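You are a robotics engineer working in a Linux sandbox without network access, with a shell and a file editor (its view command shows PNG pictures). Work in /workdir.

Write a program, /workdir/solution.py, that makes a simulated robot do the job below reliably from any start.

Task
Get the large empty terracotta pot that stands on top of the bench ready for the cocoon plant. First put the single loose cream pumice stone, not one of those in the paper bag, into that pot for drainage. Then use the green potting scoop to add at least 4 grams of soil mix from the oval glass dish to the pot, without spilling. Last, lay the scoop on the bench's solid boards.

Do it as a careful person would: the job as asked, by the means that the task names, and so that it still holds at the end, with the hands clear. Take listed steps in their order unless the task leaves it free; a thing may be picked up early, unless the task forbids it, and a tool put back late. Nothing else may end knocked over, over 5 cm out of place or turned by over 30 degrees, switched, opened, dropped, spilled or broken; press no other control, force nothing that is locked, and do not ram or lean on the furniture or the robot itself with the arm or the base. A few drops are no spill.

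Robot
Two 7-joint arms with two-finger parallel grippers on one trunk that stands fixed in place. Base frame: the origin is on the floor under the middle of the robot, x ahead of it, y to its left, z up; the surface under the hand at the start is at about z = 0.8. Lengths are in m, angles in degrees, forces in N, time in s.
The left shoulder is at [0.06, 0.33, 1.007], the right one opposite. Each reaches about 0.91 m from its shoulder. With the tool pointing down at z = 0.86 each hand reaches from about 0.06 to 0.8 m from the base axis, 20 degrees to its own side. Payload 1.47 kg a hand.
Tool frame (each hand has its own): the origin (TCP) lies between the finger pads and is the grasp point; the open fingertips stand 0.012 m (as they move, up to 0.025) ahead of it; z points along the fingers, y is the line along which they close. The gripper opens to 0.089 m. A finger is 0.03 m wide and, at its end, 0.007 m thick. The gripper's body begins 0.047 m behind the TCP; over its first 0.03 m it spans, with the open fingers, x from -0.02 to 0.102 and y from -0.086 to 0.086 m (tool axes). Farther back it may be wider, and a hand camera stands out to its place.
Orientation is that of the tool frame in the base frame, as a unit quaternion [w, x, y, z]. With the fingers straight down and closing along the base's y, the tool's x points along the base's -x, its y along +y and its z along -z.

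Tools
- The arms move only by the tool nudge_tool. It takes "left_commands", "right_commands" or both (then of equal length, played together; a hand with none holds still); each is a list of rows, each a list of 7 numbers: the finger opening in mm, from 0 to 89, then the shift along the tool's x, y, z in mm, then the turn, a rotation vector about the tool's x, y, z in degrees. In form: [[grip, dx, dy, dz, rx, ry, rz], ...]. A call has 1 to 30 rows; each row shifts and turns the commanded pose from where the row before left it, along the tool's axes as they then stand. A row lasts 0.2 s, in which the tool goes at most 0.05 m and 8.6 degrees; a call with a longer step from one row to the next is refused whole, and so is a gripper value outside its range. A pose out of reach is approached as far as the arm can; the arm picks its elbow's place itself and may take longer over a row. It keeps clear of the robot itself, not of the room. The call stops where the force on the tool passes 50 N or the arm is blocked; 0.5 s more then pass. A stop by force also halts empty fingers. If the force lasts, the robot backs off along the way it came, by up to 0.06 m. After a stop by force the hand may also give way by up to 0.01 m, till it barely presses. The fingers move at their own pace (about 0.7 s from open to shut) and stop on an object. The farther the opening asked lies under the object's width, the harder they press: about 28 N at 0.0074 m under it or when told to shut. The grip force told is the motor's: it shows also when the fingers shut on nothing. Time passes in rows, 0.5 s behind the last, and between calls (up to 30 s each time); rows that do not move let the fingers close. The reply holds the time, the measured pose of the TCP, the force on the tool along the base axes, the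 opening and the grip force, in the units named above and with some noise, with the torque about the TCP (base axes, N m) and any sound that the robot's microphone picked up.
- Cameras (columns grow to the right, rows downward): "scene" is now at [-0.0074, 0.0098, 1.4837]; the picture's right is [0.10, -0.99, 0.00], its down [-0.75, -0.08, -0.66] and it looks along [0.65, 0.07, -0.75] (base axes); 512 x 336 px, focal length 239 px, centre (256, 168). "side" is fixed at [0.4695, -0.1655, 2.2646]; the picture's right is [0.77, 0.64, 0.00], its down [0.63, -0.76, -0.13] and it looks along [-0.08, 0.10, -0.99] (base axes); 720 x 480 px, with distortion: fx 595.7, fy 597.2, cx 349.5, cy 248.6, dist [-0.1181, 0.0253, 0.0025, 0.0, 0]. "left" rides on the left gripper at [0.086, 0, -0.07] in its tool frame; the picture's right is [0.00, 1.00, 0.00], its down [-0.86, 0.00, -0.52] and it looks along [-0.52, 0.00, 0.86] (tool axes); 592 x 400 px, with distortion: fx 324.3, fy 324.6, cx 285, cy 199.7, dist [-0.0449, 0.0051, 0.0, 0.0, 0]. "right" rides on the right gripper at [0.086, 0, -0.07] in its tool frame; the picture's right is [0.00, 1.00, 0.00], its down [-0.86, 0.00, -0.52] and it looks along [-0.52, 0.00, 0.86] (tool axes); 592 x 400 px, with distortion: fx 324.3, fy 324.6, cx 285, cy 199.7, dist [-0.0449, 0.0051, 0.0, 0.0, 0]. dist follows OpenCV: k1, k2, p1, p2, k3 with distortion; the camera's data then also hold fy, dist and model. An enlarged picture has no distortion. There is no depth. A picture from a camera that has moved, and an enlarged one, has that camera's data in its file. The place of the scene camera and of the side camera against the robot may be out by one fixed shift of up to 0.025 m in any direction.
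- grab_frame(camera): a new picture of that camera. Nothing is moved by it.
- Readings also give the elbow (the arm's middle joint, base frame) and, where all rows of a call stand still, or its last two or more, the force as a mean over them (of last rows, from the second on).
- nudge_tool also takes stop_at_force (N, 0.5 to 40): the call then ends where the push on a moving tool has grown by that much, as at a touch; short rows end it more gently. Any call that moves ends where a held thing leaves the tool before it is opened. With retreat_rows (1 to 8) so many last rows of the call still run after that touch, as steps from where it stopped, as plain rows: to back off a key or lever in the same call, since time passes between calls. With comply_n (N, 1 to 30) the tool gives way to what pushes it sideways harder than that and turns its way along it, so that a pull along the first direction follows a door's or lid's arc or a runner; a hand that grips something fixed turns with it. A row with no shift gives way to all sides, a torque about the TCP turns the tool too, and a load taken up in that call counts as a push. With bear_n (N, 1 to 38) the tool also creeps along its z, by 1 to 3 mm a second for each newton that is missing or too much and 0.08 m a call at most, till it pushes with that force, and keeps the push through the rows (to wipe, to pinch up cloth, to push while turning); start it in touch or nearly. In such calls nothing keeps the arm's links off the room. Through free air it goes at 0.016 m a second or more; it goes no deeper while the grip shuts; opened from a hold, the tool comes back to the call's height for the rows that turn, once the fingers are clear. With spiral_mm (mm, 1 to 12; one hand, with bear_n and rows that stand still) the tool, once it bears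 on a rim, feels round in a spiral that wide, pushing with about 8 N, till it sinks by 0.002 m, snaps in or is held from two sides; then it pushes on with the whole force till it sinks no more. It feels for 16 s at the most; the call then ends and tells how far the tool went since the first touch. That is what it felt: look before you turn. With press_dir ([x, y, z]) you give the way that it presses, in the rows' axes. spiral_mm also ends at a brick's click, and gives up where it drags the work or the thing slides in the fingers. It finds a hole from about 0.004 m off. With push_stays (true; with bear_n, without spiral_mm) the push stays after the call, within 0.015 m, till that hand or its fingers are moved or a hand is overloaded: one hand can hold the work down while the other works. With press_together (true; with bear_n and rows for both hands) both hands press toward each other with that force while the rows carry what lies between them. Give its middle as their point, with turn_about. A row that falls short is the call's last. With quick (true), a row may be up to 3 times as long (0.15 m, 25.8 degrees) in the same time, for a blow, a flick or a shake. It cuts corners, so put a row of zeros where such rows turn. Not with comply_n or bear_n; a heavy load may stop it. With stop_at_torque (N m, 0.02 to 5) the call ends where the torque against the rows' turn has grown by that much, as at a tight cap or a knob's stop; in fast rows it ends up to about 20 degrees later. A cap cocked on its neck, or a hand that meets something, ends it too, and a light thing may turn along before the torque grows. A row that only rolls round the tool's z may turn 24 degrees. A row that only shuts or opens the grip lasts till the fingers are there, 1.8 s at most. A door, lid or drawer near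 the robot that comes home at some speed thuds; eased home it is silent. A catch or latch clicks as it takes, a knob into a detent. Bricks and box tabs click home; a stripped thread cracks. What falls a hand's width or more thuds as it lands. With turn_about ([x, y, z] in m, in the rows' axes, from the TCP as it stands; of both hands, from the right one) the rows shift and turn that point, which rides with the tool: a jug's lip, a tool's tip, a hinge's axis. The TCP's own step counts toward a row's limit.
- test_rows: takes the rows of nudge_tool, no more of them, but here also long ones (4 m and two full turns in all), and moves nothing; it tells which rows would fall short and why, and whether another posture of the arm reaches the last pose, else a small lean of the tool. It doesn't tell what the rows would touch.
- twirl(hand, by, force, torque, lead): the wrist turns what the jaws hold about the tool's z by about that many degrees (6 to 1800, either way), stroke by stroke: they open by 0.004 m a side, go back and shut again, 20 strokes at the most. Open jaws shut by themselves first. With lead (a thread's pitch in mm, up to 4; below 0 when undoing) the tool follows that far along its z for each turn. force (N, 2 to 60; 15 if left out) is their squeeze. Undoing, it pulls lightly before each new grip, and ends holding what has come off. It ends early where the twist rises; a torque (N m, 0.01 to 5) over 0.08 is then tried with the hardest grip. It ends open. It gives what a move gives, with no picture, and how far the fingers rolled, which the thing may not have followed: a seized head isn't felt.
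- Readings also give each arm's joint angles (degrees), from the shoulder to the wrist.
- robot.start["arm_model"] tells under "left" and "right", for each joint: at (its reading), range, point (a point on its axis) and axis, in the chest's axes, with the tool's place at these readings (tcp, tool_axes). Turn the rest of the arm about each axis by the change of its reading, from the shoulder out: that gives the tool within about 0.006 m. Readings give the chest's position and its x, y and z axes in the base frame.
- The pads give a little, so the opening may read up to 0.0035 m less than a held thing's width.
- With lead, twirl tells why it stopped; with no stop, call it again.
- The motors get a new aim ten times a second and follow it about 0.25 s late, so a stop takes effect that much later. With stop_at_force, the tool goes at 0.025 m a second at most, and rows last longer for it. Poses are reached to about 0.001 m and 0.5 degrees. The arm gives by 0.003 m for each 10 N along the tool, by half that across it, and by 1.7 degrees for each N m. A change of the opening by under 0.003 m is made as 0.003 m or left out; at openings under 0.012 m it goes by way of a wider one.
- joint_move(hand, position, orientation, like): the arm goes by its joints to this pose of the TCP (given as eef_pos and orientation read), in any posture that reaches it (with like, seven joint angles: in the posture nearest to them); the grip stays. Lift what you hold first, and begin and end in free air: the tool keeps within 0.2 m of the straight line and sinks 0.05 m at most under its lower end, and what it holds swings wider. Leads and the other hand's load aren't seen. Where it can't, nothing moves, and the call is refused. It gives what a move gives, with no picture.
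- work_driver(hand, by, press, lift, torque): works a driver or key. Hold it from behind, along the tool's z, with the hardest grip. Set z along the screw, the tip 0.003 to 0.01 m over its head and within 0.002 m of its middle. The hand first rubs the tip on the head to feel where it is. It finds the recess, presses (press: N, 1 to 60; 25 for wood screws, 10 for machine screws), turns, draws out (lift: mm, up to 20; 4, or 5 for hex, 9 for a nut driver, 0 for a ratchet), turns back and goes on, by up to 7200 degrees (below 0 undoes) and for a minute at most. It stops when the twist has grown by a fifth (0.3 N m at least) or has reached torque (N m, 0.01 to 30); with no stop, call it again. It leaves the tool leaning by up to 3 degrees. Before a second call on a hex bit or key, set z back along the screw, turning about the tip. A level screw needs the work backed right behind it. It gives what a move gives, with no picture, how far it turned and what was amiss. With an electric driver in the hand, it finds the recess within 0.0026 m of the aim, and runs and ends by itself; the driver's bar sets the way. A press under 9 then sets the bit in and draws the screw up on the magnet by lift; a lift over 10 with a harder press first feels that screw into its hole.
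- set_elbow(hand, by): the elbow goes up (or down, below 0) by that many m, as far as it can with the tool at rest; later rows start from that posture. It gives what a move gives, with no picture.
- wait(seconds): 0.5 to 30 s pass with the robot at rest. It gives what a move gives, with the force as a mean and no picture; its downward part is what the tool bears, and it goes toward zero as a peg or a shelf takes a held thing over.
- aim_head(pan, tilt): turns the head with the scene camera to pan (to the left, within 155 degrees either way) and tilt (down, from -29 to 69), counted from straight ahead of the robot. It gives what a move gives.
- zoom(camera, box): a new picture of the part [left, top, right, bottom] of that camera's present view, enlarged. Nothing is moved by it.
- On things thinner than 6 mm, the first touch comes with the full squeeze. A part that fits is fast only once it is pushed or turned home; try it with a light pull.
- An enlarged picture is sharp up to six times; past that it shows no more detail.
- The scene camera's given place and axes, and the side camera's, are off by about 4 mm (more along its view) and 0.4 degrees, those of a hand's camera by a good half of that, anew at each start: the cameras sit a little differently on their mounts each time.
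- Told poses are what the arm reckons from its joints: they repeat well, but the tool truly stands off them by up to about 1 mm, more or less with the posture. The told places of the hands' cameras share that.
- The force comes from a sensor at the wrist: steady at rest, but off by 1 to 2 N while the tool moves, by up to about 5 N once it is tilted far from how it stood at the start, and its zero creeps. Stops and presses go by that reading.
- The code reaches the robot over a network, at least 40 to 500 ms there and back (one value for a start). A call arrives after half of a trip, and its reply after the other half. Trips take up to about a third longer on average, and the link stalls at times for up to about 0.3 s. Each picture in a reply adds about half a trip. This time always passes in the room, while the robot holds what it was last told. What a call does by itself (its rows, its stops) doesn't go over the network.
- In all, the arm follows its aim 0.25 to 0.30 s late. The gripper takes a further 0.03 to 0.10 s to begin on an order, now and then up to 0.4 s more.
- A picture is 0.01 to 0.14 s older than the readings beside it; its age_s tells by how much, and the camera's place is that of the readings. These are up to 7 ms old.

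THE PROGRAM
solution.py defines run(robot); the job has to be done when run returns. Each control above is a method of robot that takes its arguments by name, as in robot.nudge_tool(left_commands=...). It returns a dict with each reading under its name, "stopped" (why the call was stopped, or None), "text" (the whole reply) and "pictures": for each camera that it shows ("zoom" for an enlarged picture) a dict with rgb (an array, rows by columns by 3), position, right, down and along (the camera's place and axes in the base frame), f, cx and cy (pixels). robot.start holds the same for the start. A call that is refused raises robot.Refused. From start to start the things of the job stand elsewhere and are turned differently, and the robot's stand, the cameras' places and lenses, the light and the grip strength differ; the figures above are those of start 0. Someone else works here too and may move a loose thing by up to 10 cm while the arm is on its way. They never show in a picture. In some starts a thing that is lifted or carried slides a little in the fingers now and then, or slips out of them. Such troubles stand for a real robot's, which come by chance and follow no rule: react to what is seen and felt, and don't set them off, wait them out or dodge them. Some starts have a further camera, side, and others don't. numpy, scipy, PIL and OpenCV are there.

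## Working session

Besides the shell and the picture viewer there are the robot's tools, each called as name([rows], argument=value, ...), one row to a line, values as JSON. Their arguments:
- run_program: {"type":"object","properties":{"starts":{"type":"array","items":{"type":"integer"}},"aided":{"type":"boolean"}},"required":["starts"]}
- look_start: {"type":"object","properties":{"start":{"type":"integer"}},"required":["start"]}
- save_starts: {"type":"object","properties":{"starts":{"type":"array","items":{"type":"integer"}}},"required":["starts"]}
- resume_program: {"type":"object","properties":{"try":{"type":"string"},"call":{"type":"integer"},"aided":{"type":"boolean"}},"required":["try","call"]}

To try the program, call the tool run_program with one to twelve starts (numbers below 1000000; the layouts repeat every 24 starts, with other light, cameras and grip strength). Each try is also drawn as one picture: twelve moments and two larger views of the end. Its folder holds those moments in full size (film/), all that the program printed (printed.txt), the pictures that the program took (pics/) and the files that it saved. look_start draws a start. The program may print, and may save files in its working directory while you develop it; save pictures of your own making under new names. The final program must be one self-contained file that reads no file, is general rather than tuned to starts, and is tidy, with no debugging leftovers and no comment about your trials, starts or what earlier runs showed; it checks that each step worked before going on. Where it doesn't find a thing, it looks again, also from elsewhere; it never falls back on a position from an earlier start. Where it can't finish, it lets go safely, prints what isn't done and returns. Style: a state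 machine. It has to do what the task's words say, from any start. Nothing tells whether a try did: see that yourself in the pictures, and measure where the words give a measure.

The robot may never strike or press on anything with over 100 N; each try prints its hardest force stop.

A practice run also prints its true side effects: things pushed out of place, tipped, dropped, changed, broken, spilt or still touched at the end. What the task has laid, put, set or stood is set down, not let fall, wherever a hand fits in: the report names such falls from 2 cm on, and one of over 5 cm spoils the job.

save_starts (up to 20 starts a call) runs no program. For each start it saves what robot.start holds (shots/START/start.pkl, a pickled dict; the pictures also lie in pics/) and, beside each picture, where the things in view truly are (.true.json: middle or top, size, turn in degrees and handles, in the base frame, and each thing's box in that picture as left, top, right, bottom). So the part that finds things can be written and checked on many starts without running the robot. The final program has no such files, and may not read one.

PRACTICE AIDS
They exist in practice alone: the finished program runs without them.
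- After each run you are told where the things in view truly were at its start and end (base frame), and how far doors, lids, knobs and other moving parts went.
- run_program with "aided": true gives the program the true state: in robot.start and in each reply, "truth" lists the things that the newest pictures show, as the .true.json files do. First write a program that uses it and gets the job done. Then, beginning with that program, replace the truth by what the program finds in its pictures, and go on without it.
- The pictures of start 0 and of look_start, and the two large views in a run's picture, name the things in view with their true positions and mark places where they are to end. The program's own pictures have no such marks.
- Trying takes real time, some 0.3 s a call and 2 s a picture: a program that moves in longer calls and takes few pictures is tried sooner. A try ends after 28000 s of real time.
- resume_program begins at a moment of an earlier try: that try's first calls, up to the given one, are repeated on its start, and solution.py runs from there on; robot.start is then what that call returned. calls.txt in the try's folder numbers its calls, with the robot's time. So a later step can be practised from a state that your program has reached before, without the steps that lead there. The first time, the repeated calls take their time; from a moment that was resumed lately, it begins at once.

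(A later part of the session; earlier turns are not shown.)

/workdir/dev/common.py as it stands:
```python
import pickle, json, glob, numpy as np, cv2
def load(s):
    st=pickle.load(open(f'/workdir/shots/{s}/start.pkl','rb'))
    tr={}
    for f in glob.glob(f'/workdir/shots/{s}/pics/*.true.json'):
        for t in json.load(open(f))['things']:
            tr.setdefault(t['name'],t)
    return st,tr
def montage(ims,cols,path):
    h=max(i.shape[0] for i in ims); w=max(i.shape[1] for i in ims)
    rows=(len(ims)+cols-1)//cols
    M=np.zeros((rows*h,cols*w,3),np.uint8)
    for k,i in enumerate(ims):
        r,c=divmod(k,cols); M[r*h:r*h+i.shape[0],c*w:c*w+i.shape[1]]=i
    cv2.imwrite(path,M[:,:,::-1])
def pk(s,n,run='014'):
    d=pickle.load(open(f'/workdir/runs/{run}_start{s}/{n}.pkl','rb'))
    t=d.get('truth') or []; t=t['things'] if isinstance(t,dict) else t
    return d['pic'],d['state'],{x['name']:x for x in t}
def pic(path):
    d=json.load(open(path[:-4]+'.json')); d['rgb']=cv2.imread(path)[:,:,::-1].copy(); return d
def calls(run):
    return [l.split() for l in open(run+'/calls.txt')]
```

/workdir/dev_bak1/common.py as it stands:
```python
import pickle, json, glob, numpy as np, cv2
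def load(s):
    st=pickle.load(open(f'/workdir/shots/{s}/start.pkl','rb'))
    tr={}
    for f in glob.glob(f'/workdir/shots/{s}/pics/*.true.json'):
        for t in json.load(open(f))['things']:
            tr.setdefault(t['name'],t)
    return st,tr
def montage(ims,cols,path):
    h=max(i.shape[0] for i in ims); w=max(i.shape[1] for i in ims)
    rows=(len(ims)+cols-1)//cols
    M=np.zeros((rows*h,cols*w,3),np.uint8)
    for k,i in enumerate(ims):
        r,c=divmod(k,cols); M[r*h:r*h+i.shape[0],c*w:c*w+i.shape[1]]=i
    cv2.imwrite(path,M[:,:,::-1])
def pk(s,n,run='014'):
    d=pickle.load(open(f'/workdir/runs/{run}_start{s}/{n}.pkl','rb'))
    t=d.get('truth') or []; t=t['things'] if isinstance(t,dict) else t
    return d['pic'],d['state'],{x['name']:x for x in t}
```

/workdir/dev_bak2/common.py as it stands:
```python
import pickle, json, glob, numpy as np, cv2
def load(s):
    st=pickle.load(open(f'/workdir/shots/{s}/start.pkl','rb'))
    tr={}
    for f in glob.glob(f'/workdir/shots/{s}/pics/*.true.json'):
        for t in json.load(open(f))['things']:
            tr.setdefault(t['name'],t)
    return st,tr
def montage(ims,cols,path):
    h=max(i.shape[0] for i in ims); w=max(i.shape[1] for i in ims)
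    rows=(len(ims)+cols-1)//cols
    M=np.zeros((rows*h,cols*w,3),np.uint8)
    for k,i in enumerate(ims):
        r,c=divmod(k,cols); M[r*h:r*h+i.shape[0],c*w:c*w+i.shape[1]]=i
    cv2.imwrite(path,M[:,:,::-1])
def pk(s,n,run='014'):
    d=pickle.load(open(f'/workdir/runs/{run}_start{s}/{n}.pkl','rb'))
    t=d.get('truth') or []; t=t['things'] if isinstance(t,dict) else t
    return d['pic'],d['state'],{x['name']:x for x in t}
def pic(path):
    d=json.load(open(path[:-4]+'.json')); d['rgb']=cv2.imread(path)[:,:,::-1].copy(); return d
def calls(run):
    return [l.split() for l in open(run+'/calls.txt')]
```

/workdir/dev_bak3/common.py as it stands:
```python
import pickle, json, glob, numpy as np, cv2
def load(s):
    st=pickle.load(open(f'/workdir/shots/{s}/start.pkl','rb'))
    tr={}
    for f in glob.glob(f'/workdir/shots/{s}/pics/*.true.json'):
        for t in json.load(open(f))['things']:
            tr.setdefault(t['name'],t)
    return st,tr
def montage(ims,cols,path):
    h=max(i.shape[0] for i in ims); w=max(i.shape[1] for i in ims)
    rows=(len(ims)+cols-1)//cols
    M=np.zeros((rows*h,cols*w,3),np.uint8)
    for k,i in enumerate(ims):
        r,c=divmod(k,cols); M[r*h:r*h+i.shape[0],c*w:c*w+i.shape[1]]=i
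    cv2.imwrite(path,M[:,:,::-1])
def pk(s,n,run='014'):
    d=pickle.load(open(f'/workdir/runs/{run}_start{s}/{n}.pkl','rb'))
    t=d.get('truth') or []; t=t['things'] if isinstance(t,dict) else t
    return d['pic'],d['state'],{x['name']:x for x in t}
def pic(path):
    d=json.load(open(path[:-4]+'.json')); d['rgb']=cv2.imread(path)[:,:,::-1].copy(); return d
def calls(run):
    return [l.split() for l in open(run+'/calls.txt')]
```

run_program(starts=[121,192,313,314,315,316,317,318,319,320,321,322])

```text
start 121: the program ran to its end; ended at 172 s after 96 calls; force stops 0; side effects: none; picture: runs/028_start121/film.png
truly, at the start (base frame, m): pumice stone middle [0.357, 0.313, 0.811], turned -39.0 degrees; large terracotta pot middle [0.408, -0.222, 0.849], turned 143.0 degrees; green potting scoop middle [0.343, -0.392, 0.804], turned -148.0 degrees; oval glass dish middle [0.361, 0.105, 0.826], turned -88.0 degrees; potting bench top [0.46, 0.05, 0.8], turned -90.0 degrees; cream glazed pot middle [0.575, -0.335, 0.858], turned -90.0 degrees; shrivelled leaf middle [0.543, -0.182, 0.803], turned -55.0 degrees; cocoon plant leaf middle [0.572, -0.103, 0.805], turned -140.0 degrees; pebble cup middle [0.575, -0.495, 0.838], turned -90.0 degrees; cocoon plant leaf middle [0.528, -0.028, 0.805], turned 40.0 degrees; cocoon plant leaf middle [0.583, 0.041, 0.805], turned -70.0 degrees
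truly, at the end (base frame, m): pumice stone middle [0.398, -0.247, 0.819], turned -86.0 degrees; large terracotta pot middle [0.408, -0.222, 0.849], turned 144.0 degrees; green potting scoop middle [0.361, -0.433, 0.804], turned 60.0 degrees; oval glass dish middle [0.361, 0.105, 0.826], turned -88.0 degrees; potting bench top [0.46, 0.05, 0.8], turned -90.0 degrees; lid middle [0.6, 0.605, 0.894], turned -90.0 degrees; pebble cup middle [0.575, -0.495, 0.838], turned -90.0 degrees; fertiliser jar middle [0.6, 0.605, 0.849], turned -90.0 degrees; cream glazed pot middle [0.575, -0.335, 0.858], turned -90.0 degrees; fertiliser saucer middle [0.625, 0.44, 0.809], turned -90.0 degrees; kitchen scale tare button middle [0.509, 0.74, 0.819], slid to -0.0 (shut 0.0, open 0.002); moisture meter middle [0.675, -0.668, 0.813], turned -90.0 degrees; tweezer spoon middle [0.581, 0.285, 0.805], turned 70.0 degrees; pot saucer middle [0.575, -0.71, 0.81], turned -90.0 degrees; sprung prong of the tweezer spoon middle [0.565, 0.261, 0.805], turned to -0.0 degrees (shut 0.0, open 15.0)
truly, parts that move: sprung prong of the tweezer spoon turns from 0 (shut) to 15 (open) degrees: -0 at the start, -0 to -0 on the way, -0 at the end; kitchen scale tare button slides from 0 (shut) to 2 (open) mm: -0 at the start, -0 to -0 on the way, -0 at the end; tool drawer slides from 0 (shut) to 320 (open) mm: 0 at the start, 0 to 0 on the way, 0 at the end; label drawer slides from 0 (shut) to 320 (open) mm: 0 at the start, 0 to 0 on the way, 0 at the end; cloth drawer slides from 0 (shut) to 320 (open) mm: 0 at the start, 0 to 0 on the way, 0 at the end
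soil area 39.2 poured 15.8 {'survey': 2}
Done: the stone and the soil mix are in the pot, and the scoop lies on the bench.

start 192: the program ran to its end; ended at 195 s after 95 calls; force stops 0; side effects: none; picture: runs/028_start192/film.png
truly, at the start (base frame, m): pumice stone middle [0.36, 0.382, 0.811], turned -6.0 degrees; large terracotta pot middle [0.388, -0.229, 0.849], turned -116.0 degrees; green potting scoop middle [0.402, -0.37, 0.804], turned 9.0 degrees; oval glass dish middle [0.39, 0.1, 0.826], turned -90.0 degrees; potting bench top [0.46, 0.05, 0.8], turned -90.0 degrees; cocoon plant leaf middle [0.528, -0.027, 0.805], turned 40.0 degrees; cocoon plant leaf middle [0.583, 0.041, 0.805], turned -70.0 degrees; sprung prong of the tweezer spoon middle [0.565, 0.261, 0.805], turned to -0.0 degrees (shut 0.0, open 15.0); tool drawer middle [0.416, 0.05, 0.705], slid to 0.0 (shut 0.0, open 0.32); cocoon plant leaf middle [0.572, -0.103, 0.805], turned -140.0 degrees; tweezer spoon middle [0.581, 0.285, 0.805], turned 70.0 degrees; cream glazed pot middle [0.575, -0.335, 0.858], turned -90.0 degrees; shrivelled leaf middle [0.543, -0.182, 0.803], turned -55.0 degrees
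truly, at the end (base frame, m): pumice stone middle [0.363, -0.237, 0.815], turned -84.0 degrees; large terracotta pot middle [0.388, -0.229, 0.849], turned -116.0 degrees; green potting scoop middle [0.4, -0.417, 0.804], turned 59.0 degrees; oval glass dish middle [0.39, 0.1, 0.826], turned -90.0 degrees; potting bench top [0.46, 0.05, 0.8], turned -90.0 degrees; lid middle [0.6, 0.605, 0.894], turned -90.0 degrees; pebble cup middle [0.575, -0.495, 0.838], turned -90.0 degrees; fertiliser jar middle [0.6, 0.605, 0.849], turned -90.0 degrees; cream glazed pot middle [0.575, -0.335, 0.858], turned -90.0 degrees; fertiliser saucer middle [0.625, 0.44, 0.809], turned -90.0 degrees; kitchen scale tare button middle [0.509, 0.74, 0.819], slid to -0.0 (shut 0.0, open 0.002); tweezer spoon middle [0.581, 0.285, 0.805], turned 70.0 degrees; moisture meter middle [0.675, -0.668, 0.813], turned -90.0 degrees; pot saucer middle [0.575, -0.71, 0.81], turned -90.0 degrees; sprung prong of the tweezer spoon middle [0.565, 0.261, 0.805], turned to -0.0 degrees (shut 0.0, open 15.0)
truly, parts that move: sprung prong of the tweezer spoon turns from 0 (shut) to 15 (open) degrees: -0 at the start, -0 to -0 on the way, -0 at the end; tool drawer slides from 0 (shut) to 320 (open) mm: 0 at the start, 0 to 0 on the way, 0 at the end; kitchen scale tare button slides from 0 (shut) to 2 (open) mm: -0 at the start, -0 to -0 on the way, -0 at the end; label drawer slides from 0 (shut) to 320 (open) mm: 0 at the start, 0 to 0 on the way, 0 at the end; cloth drawer slides from 0 (shut) to 320 (open) mm: 0 at the start, 0 to 0 on the way, 0 at the end
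soil area 31.2 poured 14.6 {'survey': 2}
Done: the stone and the soil mix are in the pot, and the scoop lies on the bench.

start 313: the program ran to its end; ended at 187 s after 95 calls; force stops 0; side effects: none; picture: runs/028_start313/film.png
truly, at the start (base frame, m): pumice stone middle [0.357, 0.313, 0.811], turned -39.0 degrees; large terracotta pot middle [0.408, -0.222, 0.849], turned 143.0 degrees; green potting scoop middle [0.343, -0.392, 0.804], turned -148.0 degrees; oval glass dish middle [0.361, 0.105, 0.826], turned -88.0 degrees; potting bench top [0.46, 0.05, 0.8], turned -90.0 degrees; cocoon plant leaf middle [0.528, -0.028, 0.805], turned 40.0 degrees; cocoon plant leaf middle [0.583, 0.041, 0.805], turned -70.0 degrees; cream glazed pot middle [0.575, -0.335, 0.858], turned -90.0 degrees; cocoon plant leaf middle [0.572, -0.103, 0.805], turned -140.0 degrees; shrivelled leaf middle [0.543, -0.182, 0.803], turned -55.0 degrees; tool drawer middle [0.416, 0.05, 0.705], slid to 0.0 (shut 0.0, open 0.32); sprung prong of the tweezer spoon middle [0.565, 0.261, 0.805], turned to -0.0 degrees (shut 0.0, open 15.0); pebble cup middle [0.575, -0.495, 0.838], turned -90.0 degrees; tweezer spoon middle [0.581, 0.285, 0.805], turned 70.0 degrees
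truly, at the end (base frame, m): pumice stone middle [0.395, -0.243, 0.815], turned -10.0 degrees; large terracotta pot middle [0.408, -0.222, 0.849], turned 143.0 degrees; green potting scoop middle [0.343, -0.433, 0.804], turned 60.0 degrees; oval glass dish middle [0.361, 0.105, 0.826], turned -88.0 degrees; potting bench top [0.46, 0.05, 0.8], turned -90.0 degrees; lid middle [0.6, 0.605, 0.894], turned -90.0 degrees; pebble cup middle [0.575, -0.495, 0.838], turned -90.0 degrees; fertiliser jar middle [0.6, 0.605, 0.849], turned -90.0 degrees; cream glazed pot middle [0.575, -0.335, 0.858], turned -90.0 degrees; fertiliser saucer middle [0.625, 0.44, 0.809], turned -90.0 degrees; kitchen scale tare button middle [0.509, 0.74, 0.819], slid to -0.0 (shut 0.0, open 0.002); moisture meter middle [0.675, -0.668, 0.813], turned -90.0 degrees; tweezer spoon middle [0.581, 0.285, 0.805], turned 70.0 degrees; pot saucer middle [0.575, -0.71, 0.81], turned -90.0 degrees; sprung prong of the tweezer spoon middle [0.565, 0.261, 0.805], turned to -0.0 degrees (shut 0.0, open 15.0)
truly, parts that move: tool drawer slides from 0 (shut) to 320 (open) mm: 0 at the start, 0 to 0 on the way, 0 at the end; sprung prong of the tweezer spoon turns from 0 (shut) to 15 (open) degrees: -0 at the start, -0 to -0 on the way, -0 at the end; kitchen scale tare button slides from 0 (shut) to 2 (open) mm: -0 at the start, -0 to -0 on the way, -0 at the end; label drawer slides from 0 (shut) to 320 (open) mm: 0 at the start, 0 to 0 on the way, 0 at the end; cloth drawer slides from 0 (shut) to 320 (open) mm: 0 at the start, 0 to 0 on the way, 0 at the end
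soil area 35.6 poured 13.3 {'survey': 2}
Done: the stone and the soil mix are in the pot, and the scoop lies on the bench.

start 314: the program ran to its end; ended at 154 s after 95 calls; force stops 0; side effects: none; picture: runs/028_start314/film.png
truly, at the start (base frame, m): pumice stone middle [0.346, 0.275, 0.811], turned -63.0 degrees; large terracotta pot middle [0.45, -0.2, 0.849], turned -90.0 degrees; green potting scoop middle [0.341, -0.435, 0.804], turned -72.0 degrees; oval glass dish middle [0.44, 0.05, 0.826], turned -90.0 degrees; potting bench top [0.51, 0.0, 0.8], turned -90.0 degrees; cream glazed pot middle [0.625, -0.385, 0.858], turned -90.0 degrees; cocoon plant leaf middle [0.578, -0.078, 0.805], turned 40.0 degrees; cocoon plant leaf middle [0.633, -0.009, 0.805], turned -70.0 degrees; sprung prong of the tweezer spoon middle [0.615, 0.211, 0.805], turned to -0.0 degrees (shut 0.0, open 15.0); shrivelled leaf middle [0.593, -0.232, 0.803], turned -55.0 degrees; tweezer spoon middle [0.631, 0.235, 0.805], turned 70.0 degrees; cocoon plant leaf middle [0.622, -0.153, 0.805], turned -140.0 degrees; tool drawer middle [0.466, 0.0, 0.705], slid to 0.0 (shut 0.0, open 0.32); pebble cup middle [0.625, -0.545, 0.838], turned -90.0 degrees
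truly, at the end (base frame, m): pumice stone middle [0.448, -0.225, 0.815], turned 33.0 degrees; large terracotta pot middle [0.45, -0.2, 0.849], turned -90.0 degrees; green potting scoop middle [0.343, -0.431, 0.804], turned 90.0 degrees; oval glass dish middle [0.44, 0.05, 0.826], turned -90.0 degrees; potting bench top [0.51, 0.0, 0.8], turned -90.0 degrees; lid middle [0.65, 0.555, 0.894], turned -90.0 degrees; pebble cup middle [0.625, -0.545, 0.838], turned -90.0 degrees; cream glazed pot middle [0.625, -0.385, 0.858], turned -90.0 degrees; fertiliser jar middle [0.65, 0.555, 0.849], turned -90.0 degrees; kitchen scale tare button middle [0.559, 0.69, 0.819], slid to -0.0 (shut 0.0, open 0.002); fertiliser saucer middle [0.675, 0.39, 0.809], turned -90.0 degrees
truly, parts that move: sprung prong of the tweezer spoon turns from 0 (shut) to 15 (open) degrees: -0 at the start, -0 to -0 on the way, -0 at the end; tool drawer slides from 0 (shut) to 320 (open) mm: 0 at the start, 0 to 0 on the way, 0 at the end; kitchen scale tare button slides from 0 (shut) to 2 (open) mm: -0 at the start, -0 to -0 on the way, -0 at the end; label drawer slides from 0 (shut) to 320 (open) mm: 0 at the start, 0 to 0 on the way, 0 at the end; cloth drawer slides from 0 (shut) to 320 (open) mm: 0 at the start, 0 to 0 on the way, 0 at the end
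soil area 35.8 poured 15.7 {'survey': 2}
Done: the stone and the soil mix are in the pot, and the scoop lies on the bench.

start 315: the program ran to its end; ended at 153 s after 95 calls; force stops 0; side effects: none; picture: runs/028_start315/film.png
truly, at the start (base frame, m): pumice stone middle [0.517, 0.529, 0.811], turned -99.0 degrees; large terracotta pot middle [0.371, -0.214, 0.849], turned 37.0 degrees; green potting scoop middle [0.425, -0.437, 0.804], turned 32.0 degrees; oval glass dish middle [0.44, 0.1, 0.826], turned -90.0 degrees; potting bench top [0.51, 0.05, 0.8], turned -90.0 degrees; cream glazed pot middle [0.625, -0.335, 0.858], turned -90.0 degrees; shrivelled leaf middle [0.593, -0.182, 0.803], turned -55.0 degrees; cocoon plant leaf middle [0.578, -0.028, 0.805], turned 40.0 degrees; cocoon plant leaf middle [0.633, 0.041, 0.805], turned -70.0 degrees
truly, at the end (base frame, m): pumice stone middle [0.38, -0.228, 0.818], turned -107.0 degrees; large terracotta pot middle [0.371, -0.214, 0.849], turned 37.0 degrees; green potting scoop middle [0.423, -0.437, 0.804], turned 60.0 degrees; oval glass dish middle [0.44, 0.1, 0.826], turned -90.0 degrees; potting bench top [0.51, 0.05, 0.8], turned -90.0 degrees; lid middle [0.65, 0.605, 0.894], turned -90.0 degrees; pebble cup middle [0.625, -0.495, 0.838], turned -90.0 degrees; fertiliser jar middle [0.65, 0.605, 0.849], turned -90.0 degrees; cream glazed pot middle [0.625, -0.335, 0.858], turned -90.0 degrees; fertiliser saucer middle [0.675, 0.44, 0.809], turned -90.0 degrees; kitchen scale tare button middle [0.559, 0.74, 0.819], slid to -0.0 (shut 0.0, open 0.002)
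truly, parts that move: kitchen scale tare button slides from 0 (shut) to 2 (open) mm: -0 at the start, -0 to -0 on the way, -0 at the end; label drawer slides from 0 (shut) to 320 (open) mm: 0 at the start, 0 to 0 on the way, 0 at the end; sprung prong of the tweezer spoon turns from 0 (shut) to 15 (open) degrees: -0 at the start, -0 to -0 on the way, -0 at the end; tool drawer slides from 0 (shut) to 320 (open) mm: 0 at the start, 0 to 0 on the way, 0 at the end; cloth drawer slides from 0 (shut) to 320 (open) mm: 0 at the start, 0 to 0 on the way, 0 at the end; meter needle turns from -48 (shut) to 48 (open) degrees: -46 at the start, -46 to -46 on the way, -46 at the end
soil area 32.4 poured 13.5 {'survey': 2}
Done: the stone and the soil mix are in the pot, and the scoop lies on the bench.

start 316: the program ran to its end; ended at 159 s after 85 calls; force stops 0; side effects: none; picture: runs/028_start316/film.png
truly, at the start (base frame, m): pumice stone middle [0.514, 0.363, 0.811], turned 177.0 degrees; large terracotta pot middle [0.418, -0.123, 0.849], turned -176.0 degrees; green potting scoop middle [0.348, -0.296, 0.804], turned 154.0 degrees; oval glass dish middle [0.398, 0.137, 0.826], turned -90.0 degrees; potting bench top [0.51, 0.05, 0.8], turned -90.0 degrees; cocoon plant leaf middle [0.578, -0.028, 0.805], turned 40.0 degrees; sprung prong of the tweezer spoon middle [0.615, 0.261, 0.805], turned to -0.0 degrees (shut 0.0, open 15.0); cocoon plant leaf middle [0.633, 0.041, 0.805], turned -70.0 degrees; tool drawer middle [0.466, 0.05, 0.705], slid to 0.0 (shut 0.0, open 0.32); tweezer spoon middle [0.631, 0.285, 0.805], turned 70.0 degrees; shrivelled leaf middle [0.593, -0.182, 0.803], turned -55.0 degrees
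truly, at the end (base frame, m): pumice stone middle [0.4, -0.116, 0.818], turned 65.0 degrees; large terracotta pot middle [0.418, -0.123, 0.849], turned -176.0 degrees; green potting scoop middle [0.381, -0.373, 0.804], turned 60.0 degrees; oval glass dish middle [0.398, 0.137, 0.826], turned -90.0 degrees; potting bench top [0.51, 0.05, 0.8], turned -90.0 degrees; lid middle [0.65, 0.605, 0.894], turned -90.0 degrees; pebble cup middle [0.625, -0.495, 0.838], turned -90.0 degrees; fertiliser jar middle [0.65, 0.605, 0.849], turned -90.0 degrees; cream glazed pot middle [0.625, -0.335, 0.858], turned -90.0 degrees; fertiliser saucer middle [0.675, 0.44, 0.809], turned -90.0 degrees; kitchen scale tare button middle [0.559, 0.74, 0.819], slid to -0.0 (shut 0.0, open 0.002)
truly, parts that move: sprung prong of the tweezer spoon turns from 0 (shut) to 15 (open) degrees: -0 at the start, -0 to -0 on the way, -0 at the end; tool drawer slides from 0 (shut) to 320 (open) mm: 0 at the start, 0 to 0 on the way, 0 at the end; kitchen scale tare button slides from 0 (shut) to 2 (open) mm: -0 at the start, -0 to -0 on the way, -0 at the end; label drawer slides from 0 (shut) to 320 (open) mm: 0 at the start, 0 to 0 on the way, 0 at the end; cloth drawer slides from 0 (shut) to 320 (open) mm: 0 at the start, 0 to 0 on the way, 0 at the end
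soil area 36.4 poured 14.2 {'survey': 2}
Done: the stone and the soil mix are in the pot, and the scoop lies on the bench.

start 317: the program ran to its end; ended at 185 s after 95 calls; force stops 0; side effects: none; picture: runs/028_start317/film.png
truly, at the start (base frame, m): pumice stone middle [0.286, 0.346, 0.811], turned 179.0 degrees; large terracotta pot middle [0.359, -0.159, 0.849], turned 82.0 degrees; green potting scoop middle [0.329, -0.382, 0.804], turned 8.0 degrees; oval glass dish middle [0.324, 0.122, 0.826], turned -104.0 degrees; potting bench top [0.46, 0.05, 0.8], turned -90.0 degrees; cocoon plant leaf middle [0.528, -0.028, 0.805], turned 40.0 degrees; cocoon plant leaf middle [0.583, 0.041, 0.805], turned -70.0 degrees; cream glazed pot middle [0.575, -0.335, 0.858], turned -90.0 degrees; shrivelled leaf middle [0.543, -0.182, 0.803], turned -55.0 degrees
truly, at the end (base frame, m): pumice stone middle [0.362, -0.154, 0.818], turned 88.0 degrees; large terracotta pot middle [0.359, -0.159, 0.849], turned 82.0 degrees; green potting scoop middle [0.39, -0.426, 0.804], turned 60.0 degrees; oval glass dish middle [0.324, 0.122, 0.826], turned -104.0 degrees; potting bench top [0.46, 0.05, 0.8], turned -90.0 degrees; lid middle [0.6, 0.605, 0.894], turned -90.0 degrees; pebble cup middle [0.575, -0.495, 0.838], turned -90.0 degrees; fertiliser jar middle [0.6, 0.605, 0.849], turned -90.0 degrees; cream glazed pot middle [0.575, -0.335, 0.858], turned -90.0 degrees; fertiliser saucer middle [0.625, 0.44, 0.809], turned -90.0 degrees; kitchen scale tare button middle [0.509, 0.74, 0.819], slid to -0.0 (shut 0.0, open 0.002); tweezer spoon middle [0.581, 0.285, 0.805], turned 70.0 degrees; moisture meter middle [0.675, -0.668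, 0.813], turned -90.0 degrees; pot saucer middle [0.575, -0.71, 0.81], turned -90.0 degrees; sprung prong of the tweezer spoon middle [0.565, 0.261, 0.805], turned to -0.0 degrees (shut 0.0, open 15.0)
truly, parts that move: sprung prong of the tweezer spoon turns from 0 (shut) to 15 (open) degrees: -0 at the start, -0 to -0 on the way, -0 at the end; kitchen scale tare button slides from 0 (shut) to 2 (open) mm: -0 at the start, -0 to -0 on the way, -0 at the end; label drawer slides from 0 (shut) to 320 (open) mm: 0 at the start, 0 to 0 on the way, 0 at the end; tool drawer slides from 0 (shut) to 320 (open) mm: 0 at the start, 0 to 0 on the way, 0 at the end; cloth drawer slides from 0 (shut) to 320 (open) mm: 0 at the start, 0 to 0 on the way, 0 at the end
soil area 34.3 poured 13.2 {'survey': 2}
Done: the stone and the soil mix are in the pot, and the scoop lies on the bench.

start 318: the program ran to its end; ended at 190 s after 101 calls; force stops 0; side effects: none; picture: runs/028_start318/film.png
truly, at the start (base frame, m): pumice stone middle [0.468, 0.358, 0.811], turned 89.0 degrees; large terracotta pot middle [0.471, -0.194, 0.849], turned -80.0 degrees; green potting scoop middle [0.395, -0.336, 0.804], turned -19.0 degrees; oval glass dish middle [0.369, 0.105, 0.826], turned -80.0 degrees; potting bench top [0.51, 0.05, 0.8], turned -90.0 degrees; cocoon plant leaf middle [0.578, -0.028, 0.805], turned 40.0 degrees; cocoon plant leaf middle [0.633, 0.041, 0.805], turned -70.0 degrees; sprung prong of the tweezer spoon middle [0.615, 0.261, 0.805], turned to -0.0 degrees (shut 0.0, open 15.0); tool drawer middle [0.466, 0.05, 0.705], slid to 0.0 (shut 0.0, open 0.32)
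truly, at the end (base frame, m): pumice stone middle [0.442, -0.192, 0.818], turned 161.0 degrees; large terracotta pot middle [0.471, -0.194, 0.849], turned -80.0 degrees; green potting scoop middle [0.398, -0.393, 0.804], turned 60.0 degrees; oval glass dish middle [0.369, 0.105, 0.826], turned -80.0 degrees; potting bench top [0.51, 0.05, 0.8], turned -90.0 degrees; lid middle [0.65, 0.605, 0.894], turned -90.0 degrees; pebble cup middle [0.625, -0.495, 0.838], turned -90.0 degrees; fertiliser jar middle [0.65, 0.605, 0.849], turned -90.0 degrees; cream glazed pot middle [0.625, -0.335, 0.858], turned -90.0 degrees; fertiliser saucer middle [0.675, 0.44, 0.809], turned -90.0 degrees; kitchen scale tare button middle [0.559, 0.74, 0.819], slid to -0.0 (shut 0.0, open 0.002)
truly, parts that move: sprung prong of the tweezer spoon turns from 0 (shut) to 15 (open) degrees: -0 at the start, -0 to -0 on the way, -0 at the end; tool drawer slides from 0 (shut) to 320 (open) mm: 0 at the start, 0 to 0 on the way, 0 at the end; kitchen scale tare button slides from 0 (shut) to 2 (open) mm: -0 at the start, -0 to -0 on the way, -0 at the end; label drawer slides from 0 (shut) to 320 (open) mm: 0 at the start, 0 to 0 on the way, 0 at the end; cloth drawer slides from 0 (shut) to 320 (open) mm: 0 at the start, 0 to 0 on the way, 0 at the end
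pick_scoop: the right hand lost what it held
soil area 40.5 poured 11.4 {'survey': 3, 'pick_scoop': 2}
Done: the stone and the soil mix are in the pot, and the scoop lies on the bench.

start 319: the program ran to its end; ended at 257 s after 133 calls; force stops 0; side effects: none; picture: runs/028_start319/film.png
truly, at the start (base frame, m): pumice stone middle [0.337, 0.402, 0.811], turned -177.0 degrees; large terracotta pot middle [0.387, -0.175, 0.849], turned 113.0 degrees; green potting scoop middle [0.453, -0.374, 0.804], turned 50.0 degrees; oval glass dish middle [0.44, 0.15, 0.826], turned -90.0 degrees; potting bench top [0.51, 0.1, 0.8], turned -90.0 degrees; cocoon plant leaf middle [0.578, 0.022, 0.805], turned 40.0 degrees; cocoon plant leaf middle [0.633, 0.091, 0.805], turned -70.0 degrees; cream glazed pot middle [0.625, -0.285, 0.858], turned -90.0 degrees; shrivelled leaf middle [0.593, -0.132, 0.803], turned -55.0 degrees; cocoon plant leaf middle [0.622, -0.053, 0.805], turned -140.0 degrees
truly, at the end (base frame, m): pumice stone middle [0.404, -0.187, 0.818], turned -178.0 degrees; large terracotta pot middle [0.387, -0.175, 0.849], turned 113.0 degrees; green potting scoop middle [0.437, -0.374, 0.804], turned 60.0 degrees; oval glass dish middle [0.44, 0.15, 0.826], turned -90.0 degrees; potting bench top [0.51, 0.1, 0.8], turned -90.0 degrees; lid middle [0.65, 0.655, 0.894], turned -90.0 degrees; pebble cup middle [0.625, -0.445, 0.838], turned -90.0 degrees; fertiliser jar middle [0.65, 0.655, 0.849], turned -90.0 degrees; cream glazed pot middle [0.625, -0.285, 0.858], turned -90.0 degrees; fertiliser saucer middle [0.675, 0.49, 0.809], turned -90.0 degrees; pot saucer middle [0.625, -0.66, 0.81], turned -90.0 degrees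; tweezer spoon middle [0.631, 0.335, 0.805], turned 70.0 degrees
truly, parts that move: sprung prong of the tweezer spoon turns from 0 (shut) to 15 (open) degrees: -0 at the start, -0 to -0 on the way, -0 at the end; kitchen scale tare button slides from 0 (shut) to 2 (open) mm: -0 at the start, -0 to -0 on the way, -0 at the end; label drawer slides from 0 (shut) to 320 (open) mm: 0 at the start, 0 to 0 on the way, 0 at the end; tool drawer slides from 0 (shut) to 320 (open) mm: 0 at the start, 0 to 0 on the way, 0 at the end; cloth drawer slides from 0 (shut) to 320 (open) mm: 0 at the start, 0 to 0 on the way, 0 at the end
pick_stone: the stone is not where it seemed to be
pick_stone: the place is out of the left hand's reach
pick_scoop: the right hand lost what it held
soil area 33.9 poured 14.1 {'survey': 5, 'find_stone': 3, 'pick_stone': 4, 'recover': 3, 'pick_scoop': 2}
Done: the stone and the soil mix are in the pot, and the scoop lies on the bench.

start 320: the program ran to its end; ended at 158 s after 85 calls; force stops 0; side effects: none; picture: runs/028_start320/film.png
truly, at the start (base frame, m): pumice stone middle [0.534, 0.436, 0.811], turned 17.0 degrees; large terracotta pot middle [0.4, -0.15, 0.849], turned -90.0 degrees; green potting scoop middle [0.4, -0.41, 0.804], turned -135.0 degrees; oval glass dish middle [0.368, 0.12, 0.826], turned 86.0 degrees; potting bench top [0.46, 0.05, 0.8], turned -90.0 degrees; cocoon plant leaf middle [0.528, -0.028, 0.805], turned 40.0 degrees; cocoon plant leaf middle [0.583, 0.041, 0.805], turned -70.0 degrees; cocoon plant leaf middle [0.572, -0.103, 0.805], turned -140.0 degrees; shrivelled leaf middle [0.543, -0.182, 0.803], turned -55.0 degrees; cream glazed pot middle [0.575, -0.335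, 0.858], turned -90.0 degrees; sprung prong of the tweezer spoon middle [0.565, 0.261, 0.805], turned to -0.0 degrees (shut 0.0, open 15.0); tool drawer middle [0.416, 0.05, 0.705], slid to 0.0 (shut 0.0, open 0.32); tweezer spoon middle [0.581, 0.285, 0.805], turned 70.0 degrees
truly, at the end (base frame, m): pumice stone middle [0.379, -0.129, 0.816], turned 121.0 degrees; large terracotta pot middle [0.4, -0.15, 0.849], turned -90.0 degrees; green potting scoop middle [0.423, -0.411, 0.804], turned 60.0 degrees; oval glass dish middle [0.368, 0.12, 0.826], turned 86.0 degrees; potting bench top [0.46, 0.05, 0.8], turned -90.0 degrees; lid middle [0.6, 0.605, 0.894], turned -90.0 degrees; pebble cup middle [0.575, -0.495, 0.838], turned -90.0 degrees; fertiliser jar middle [0.6, 0.605, 0.849], turned -90.0 degrees; cream glazed pot middle [0.575, -0.335, 0.858], turned -90.0 degrees; fertiliser saucer middle [0.625, 0.44, 0.809], turned -90.0 degrees; kitchen scale tare button middle [0.509, 0.74, 0.819], slid to -0.0 (shut 0.0, open 0.002); moisture meter middle [0.675, -0.668, 0.813], turned -90.0 degrees; tweezer spoon middle [0.581, 0.285, 0.805], turned 70.0 degrees; pot saucer middle [0.575, -0.71, 0.81], turned -90.0 degrees; sprung prong of the tweezer spoon middle [0.565, 0.261, 0.805], turned to -0.0 degrees (shut 0.0, open 15.0)
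truly, parts that move: sprung prong of the tweezer spoon turns from 0 (shut) to 15 (open) degrees: -0 at the start, -0 to -0 on the way, -0 at the end; tool drawer slides from 0 (shut) to 320 (open) mm: 0 at the start, 0 to 0 on the way, 0 at the end; kitchen scale tare button slides from 0 (shut) to 2 (open) mm: -0 at the start, -0 to -0 on the way, -0 at the end; label drawer slides from 0 (shut) to 320 (open) mm: 0 at the start, 0 to 0 on the way, 0 at the end; cloth drawer slides from 0 (shut) to 320 (open) mm: 0 at the start, 0 to 0 on the way, 0 at the end
soil area 30.2 poured 13.9 {'survey': 2}
Done: the stone and the soil mix are in the pot, and the scoop lies on the bench.

start 321: the program ran to its end; ended at 129 s after 85 calls; force stops 0; side effects: none; picture: runs/028_start321/film.png
truly, at the start (base frame, m): pumice stone middle [0.534, 0.181, 0.811], turned 48.0 degrees; large terracotta pot middle [0.339, -0.145, 0.849], turned 70.0 degrees; green potting scoop middle [0.318, -0.29, 0.804], turned -179.0 degrees; oval glass dish middle [0.319, 0.122, 0.826], turned 97.0 degrees; potting bench top [0.46, 0.05, 0.8], turned -90.0 degrees; cocoon plant leaf middle [0.528, -0.028, 0.805], turned 40.0 degrees; cocoon plant leaf middle [0.583, 0.041, 0.805], turned -70.0 degrees; cream glazed pot middle [0.575, -0.335, 0.858], turned -90.0 degrees
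truly, at the end (base frame, m): pumice stone middle [0.341, -0.165, 0.818], turned 171.0 degrees; large terracotta pot middle [0.339, -0.145, 0.849], turned 70.0 degrees; green potting scoop middle [0.35, -0.332, 0.804], turned 60.0 degrees; oval glass dish middle [0.319, 0.122, 0.826], turned 97.0 degrees; potting bench top [0.46, 0.05, 0.8], turned -90.0 degrees; lid middle [0.6, 0.605, 0.894], turned -90.0 degrees; pebble cup middle [0.575, -0.495, 0.838], turned -90.0 degrees; fertiliser jar middle [0.6, 0.605, 0.849], turned -90.0 degrees; cream glazed pot middle [0.575, -0.335, 0.858], turned -90.0 degrees; fertiliser saucer middle [0.625, 0.44, 0.809], turned -90.0 degrees; kitchen scale tare button middle [0.509, 0.74, 0.819], slid to -0.0 (shut 0.0, open 0.002); moisture meter middle [0.675, -0.668, 0.813], turned -90.0 degrees; tweezer spoon middle [0.581, 0.285, 0.805], turned 70.0 degrees; pot saucer middle [0.575, -0.71, 0.81], turned -90.0 degrees; sprung prong of the tweezer spoon middle [0.565, 0.261, 0.805], turned to -0.0 degrees (shut 0.0, open 15.0)
truly, parts that move: kitchen scale tare button slides from 0 (shut) to 2 (open) mm: -0 at the start, -0 to -0 on the way, -0 at the end; sprung prong of the tweezer spoon turns from 0 (shut) to 15 (open) degrees: -0 at the start, -0 to -0 on the way, -0 at the end; tool drawer slides from 0 (shut) to 320 (open) mm: 0 at the start, 0 to 0 on the way, 0 at the end; cloth drawer slides from 0 (shut) to 320 (open) mm: 0 at the start, 0 to 0 on the way, 0 at the end
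soil area 32.0 poured 15.5 {'survey': 2}
Done: the stone and the soil mix are in the pot, and the scoop lies on the bench.

start 322: the program ran to its end; ended at 160 s after 85 calls; force stops 0; side effects: none; picture: runs/028_start322/film.png
truly, at the start (base frame, m): pumice stone middle [0.52, 0.449, 0.811], turned -158.0 degrees; large terracotta pot middle [0.423, -0.209, 0.849], turned 23.0 degrees; green potting scoop middle [0.332, -0.459, 0.804], turned -97.0 degrees; oval glass dish middle [0.39, 0.05, 0.826], turned -90.0 degrees; potting bench top [0.46, 0.0, 0.8], turned -90.0 degrees; cream glazed pot middle [0.575, -0.385, 0.858], turned -90.0 degrees; shrivelled leaf middle [0.543, -0.232, 0.803], turned -55.0 degrees; cocoon plant leaf middle [0.572, -0.153, 0.805], turned -140.0 degrees; cocoon plant leaf middle [0.528, -0.078, 0.805], turned 40.0 degrees; sprung prong of the tweezer spoon middle [0.565, 0.211, 0.805], turned to -0.0 degrees (shut 0.0, open 15.0); cocoon plant leaf middle [0.583, -0.009, 0.805], turned -70.0 degrees; tweezer spoon middle [0.581, 0.235, 0.805], turned 70.0 degrees; pebble cup middle [0.575, -0.545, 0.838], turned -90.0 degrees
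truly, at the end (base frame, m): pumice stone middle [0.439, -0.178, 0.815], turned 165.0 degrees; large terracotta pot middle [0.423, -0.209, 0.849], turned 23.0 degrees; green potting scoop middle [0.337, -0.457, 0.804], turned 60.0 degrees; oval glass dish middle [0.39, 0.05, 0.826], turned -90.0 degrees; potting bench top [0.46, 0.0, 0.8], turned -90.0 degrees; lid middle [0.6, 0.555, 0.894], turned -90.0 degrees; pebble cup middle [0.575, -0.545, 0.838], turned -90.0 degrees; cream glazed pot middle [0.575, -0.385, 0.858], turned -90.0 degrees; fertiliser jar middle [0.6, 0.555, 0.849], turned -90.0 degrees; kitchen scale tare button middle [0.509, 0.69, 0.819], slid to -0.0 (shut 0.0, open 0.002); fertiliser saucer middle [0.625, 0.39, 0.809], turned -90.0 degrees; moisture meter middle [0.675, -0.718, 0.813], turned -90.0 degrees
truly, parts that move: sprung prong of the tweezer spoon turns from 0 (shut) to 15 (open) degrees: -0 at the start, -0 to -0 on the way, -0 at the end; kitchen scale tare button slides from 0 (shut) to 2 (open) mm: -0 at the start, -0 to -0 on the way, -0 at the end; tool drawer slides from 0 (shut) to 320 (open) mm: 0 at the start, 0 to 0 on the way, 0 at the end; label drawer slides from 0 (shut) to 320 (open) mm: 0 at the start, 0 to 0 on the way, 0 at the end; cloth drawer slides from 0 (shut) to 320 (open) mm: 0 at the start, 0 to 0 on the way, 0 at the end
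soil area 27.2 poured 12.5 {'survey': 2}
Done: the stone and the soil mix are in the pot, and the scoop lies on the bench.
```

```bash
cd /workdir/runs; sed -n '1,75p' 028_start319/log.txt | cut -c1-130; ls 028_start319/pics/*.png | xargs -n1 basename | head -30 | tr '\n' ' '
```

```text
== align_head 0
  joint t 3.4 left (0.4398 0.5004 1.16) w 0.0888 (-7 -10 -15 95 -2 94 -22) None
  joint t 6.9 right (0.4398 -0.5003 1.16) w 0.0888 (4 -10 -25 95 -4 94 -20) None
pot 0.8128 (0.3857 -0.1663 0.898)
  joint t 11.7 right (0.341 -0.1889 1.081) w 0.0888 (24 -53 2 147 2 62 -2) None
pot 0.9943 (0.3851 -0.1728 0.898)
shift (-0.0006 -0.0065 0)
== survey 11.7
  joint t 15.3 right (0.4402 -0.4991 1.159) w 0.0888 (4 -10 -24 95 -4 95 -20) None
pot 0.819 (0.3855 -0.173 0.898)
dish 0.9034 (0.436 0.154 0.84) 90
scoop 0.8765 (0.458 -0.374 0.8112) 45
== find_stone 15.3
stones (0.4966 (0.6244 0.6436)) (0.3214 (0.7038 0.1671)) (0.3129 (0.4874 0.3177))
== pick_stone 15.3
  nudge t 19.8 left (0.4401 0.5001 1.16) w 0.0548 F (0 0.4 0) (-7 -10 -15 95 -2 94 -22) None
  joint t 21.6 left (0.6186 0.6421 1.05) w 0.0548 (-19 22 -15 80 11 65 -21) None
  nudge t 23 left (0.6183 0.6417 0.9903) w 0.0548 F (-0.5 -0.5 0.2) (-19 22 -14 90 12 55 -23) None
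stones (0.2601 (0.5484 0.7763)) (0.2154 (0.6445 0.5505)) (0.0197 (0.4838 0.7227))
!! the stone is not where it seemed to be
== recover 23
  nudge t 25.2 left (0.6183 0.6419 0.9904) w 0.0888 F (-0.3 -0.2 -0.1) (-19 22 -14 90 12 55 -23) None
== survey 25.2
  nudge t 26.7 left (0.6178 0.6424 1.05) w 0.0888 F (0.1 0.2 -0.5) (-19 21 -14 81 11 64 -22) None
  joint t 28.6 left (0.4397 0.5002 1.16) w 0.0888 (-12 -10 -11 96 -2 94 -23) None
pot 0.8141 (0.3855 -0.173 0.898)
dish 0.9047 (0.436 0.154 0.84) 90
scoop 0.8769 (0.458 -0.374 0.8112) 45
== find_stone 28.6
stones (0.4466 (0.6243 0.6436)) (0.3984 (0.7032 0.1672)) (0.3083 (0.4876 0.3173))
stones (0.3764 (0.494 -0.2737)) (0.3024 (0.704 0.1671)) (0.159 (0.3994 -0.2051))
== pick_stone 28.6
!! the place is out of the left hand's reach
== recover 28.6
== survey 28.6
pot 0.8129 (0.3855 -0.173 0.898)
dish 0.9021 (0.436 0.154 0.84) 90
scoop 0.8794 (0.458 -0.374 0.8112) 45
== find_stone 28.6
stones (0.5002 (0.6249 0.6434)) (0.3647 (0.7034 0.1671)) (0.2822 (0.2425 0.2927))
stones (0.3554 (0.7034 0.1671)) (0.3488 (0.4938 -0.2747)) (0.2057 (0.2242 0.1134))
stones (0.3266 (0.5133 -0.3179)) (0.2386 (0.212 -0.4208)) (0.2216 (0.2218 -0.2511))
  joint t 41.8 left (0.3908 0.1747 1.051) w 0.0888 (23 -42 2 147 2 51 -1) None
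on soil
  joint t 44.5 left (0.4006 0.3915 1.141) w 0.0888 (-11 -44 0 133 1 67 -1) None
stones (0.3115 (0.4001 0.2788)) (0.2739 (0.3333 0.4066)) (0.1935 (0.3626 0.2417))
== pick_stone 44.5
  nudge t 47.1 left (0.4007 0.3912 1.141) w 0.0548 F (-0.1 -0.5 -0.1) (-11 -44 0 133 1 67 -1) None
  joint t 49.2 left (0.4001 0.2784 1.05) w 0.0548 (8 -26 1 128 0 78 45) None
  nudge t 50.7 left (0.4 0.2787 0.986) w 0.0548 F (0 0.2 -0.2) (7 -25 1 138 0 67 45) None
stones (0.8551 (0.3357 0.4019)) (0.1683 (0.3159 0.1374)) (0.1594 (0.3762 0.2744))
== pick_stone 50.7
  nudge t 52.7 left (0.4001 0.2787 0.9864) w 0.0548 F (0.1 0.2 -0.1) (7 -26 1 138 0 67 45) None
  nudge t 54.2 left (0.3998 0.2788 1.05) w 0.0548 F (-0.1 -0.2 0) (7 -27 1 129 1 78 45) None
  joint t 57 left (0.3356 0.4024 1.05) w 0.0548 (-11 -39 -3 137 -2 82 -28) None
  nudge t 58.5 left (0.3356 0.4008 0.9858) w 0.0548 F (-0.4 0.1 0.1) (-11 -38 -3 147 -2 71 -28) None
stones (0.8431 (0.3362 0.4034)) (0.1996 (0.265 0.3637)) (0.1472 (0.2632 0.3277))
  nudge t 60.8 left (0.336 0.4032 0.9016) w 0.0548 F (-0.2 0 0.1) (-11 -33 -4 158 -2 55 -28) None
stones (0.7971 (0.3367 0.402)) (0.4106 (0.3776 0.2457)) (0.2559 (0.2281 0.3245))
  nudge t 62.8 left (0.3373 0.4018 0.8666) w 0.0548 F (0.3 0 0.3) (-11 -29 -4 162 -3 47 -28) None
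  nudge t 65.9 left (0.3365 0.4025 0.8271) w 0.0548 F (0.3 -0.1 0.2) (-11 -22 -4 164 -3 38 -28) None
  nudge t 67.5 left (0.3364 0.4024 0.8271) w 0.0281 F (0.2 -0.1 0.1) (-11 -22 -4 164 -3 38 -28) None
  nudge t 69.2 left (0.3364 0.4023 0.8469) w 0.0281 F (-0.1 0.2 -0.7) (-11 -26 -4 163 -3 43 -28) None
inward (0.13 0 0)
  nudge t 72 left (0.4659 0.403 0.9616) w 0.0281 F (0.1 -0.3 -0.2) (-7 -10 -3 129 -0 62 -25) None
== place_stone 72
  nudge t 77 left (0.3878 -0.1729 0.9637) w 0.0281 F (0 0.1 -0.1) (34 29 30 82 -15 73 9) None
pot 0.7778 (0.3881 -0.1757 0.898)
  nudge t 79.1 left (0.3872 -0.176 0.9342) w 0.0281 F (0.2 0.3 -0.1) (34 30 30 86 -16 68 9) None
  nudge t 83.6 left (0.3891 -0.1752 0.8635) w 0.0281 F (0.1 0.1 0) (35 34 28 91 -18 59 11) None
  nudge t 85 left (0.3892 -0.1753 0.8638) w 0.0348 F (-0.1 0 0) (35 34 28 91 -18 59 11) None
  nudge t 86.7 left (0.3872 -0.1757 0.9637) w 0.0348 F (-0.2 0.3 -0.6) (35 29 30 82 -15 73 9) None
== check_stone 86.7
  nudge t 87.8 left (0.3881 -0.1761 0.98) w 0.0348 F (-0.2 -0.2 -0.4) (35 29 30 79 -14 75 9) None
  nudge t 89.5 left (0.3882 -0.1759 0.9803) w 0.0888 F (-0.1 -0.2 0) (35 29 30 79 -14 75 9) None
000_left.png 000_right.png 000_scene.png 000_side.png 005_scene.png 007_right.png 010_scene.png 011_zoom.png 016_left.png 021_scene.png 022_zoom.png 023_zoom.png 024_scene.png 025_zoom.png 026_zoom.png 027_zoom.png 030_left.png 032_left.png 037_left.png 044_left.png 046_left.png 056_left.png 068_left.png 070_left.png 073_scene.png 078_right.png 080_right.png 092_scene.png 096_right.png 099_right.png xargs: basename: terminated by signal 13
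```

```bash
cd /workdir/dev; python - <<'E'
from common import *
r='/workdir/runs/028_start319/pics/'
ims=[cv2.imread(r+n+'.png')[:,:,::-1] for n in ('011_zoom','032_left')]
ims=[cv2.resize(i,(int(i.shape[1]*500/i.shape[0]),500)) for i in ims]
montage(ims,2,'/tmp/q/m.png')
E
ls *.py; grep -h -m1 "^stones" ../runs/02[5-8]_start*/log.txt | awk '{print $2}' | tr -d '(' | sort -n | tr '\n' ' '
```

```text
build.py
common.py
f_move.py
f_paths.py
f_stone.py
lib0.py
mm.py
p_arm.py
p_head.py
p_job.py
p_vis.py
q1.py
q2.py
q3.py
q4.py
q5.py
t1.py
t10.py
t11.py
t12.py
t2.py
t20.py
t21.py
t22.py
t23.py
t3.py
t4.py
t5.py
t6.py
t7.py
t8.py
t9.py
weigh.py
0.4865 0.4879 0.4966 0.5217 0.5237 0.6125 0.6127 0.6399 0.6506 0.6609 0.661 0.6933 0.7046 0.7072 0.7095 0.7263 0.7454 0.7875 0.8597 0.8644 0.8645 0.8664 0.8762 0.8764 0.8778 0.8807 0.8863 0.9213 0.9342 0.9629 0.9775 0.9851 0.9856 0.9958 1.138 1.172 
```

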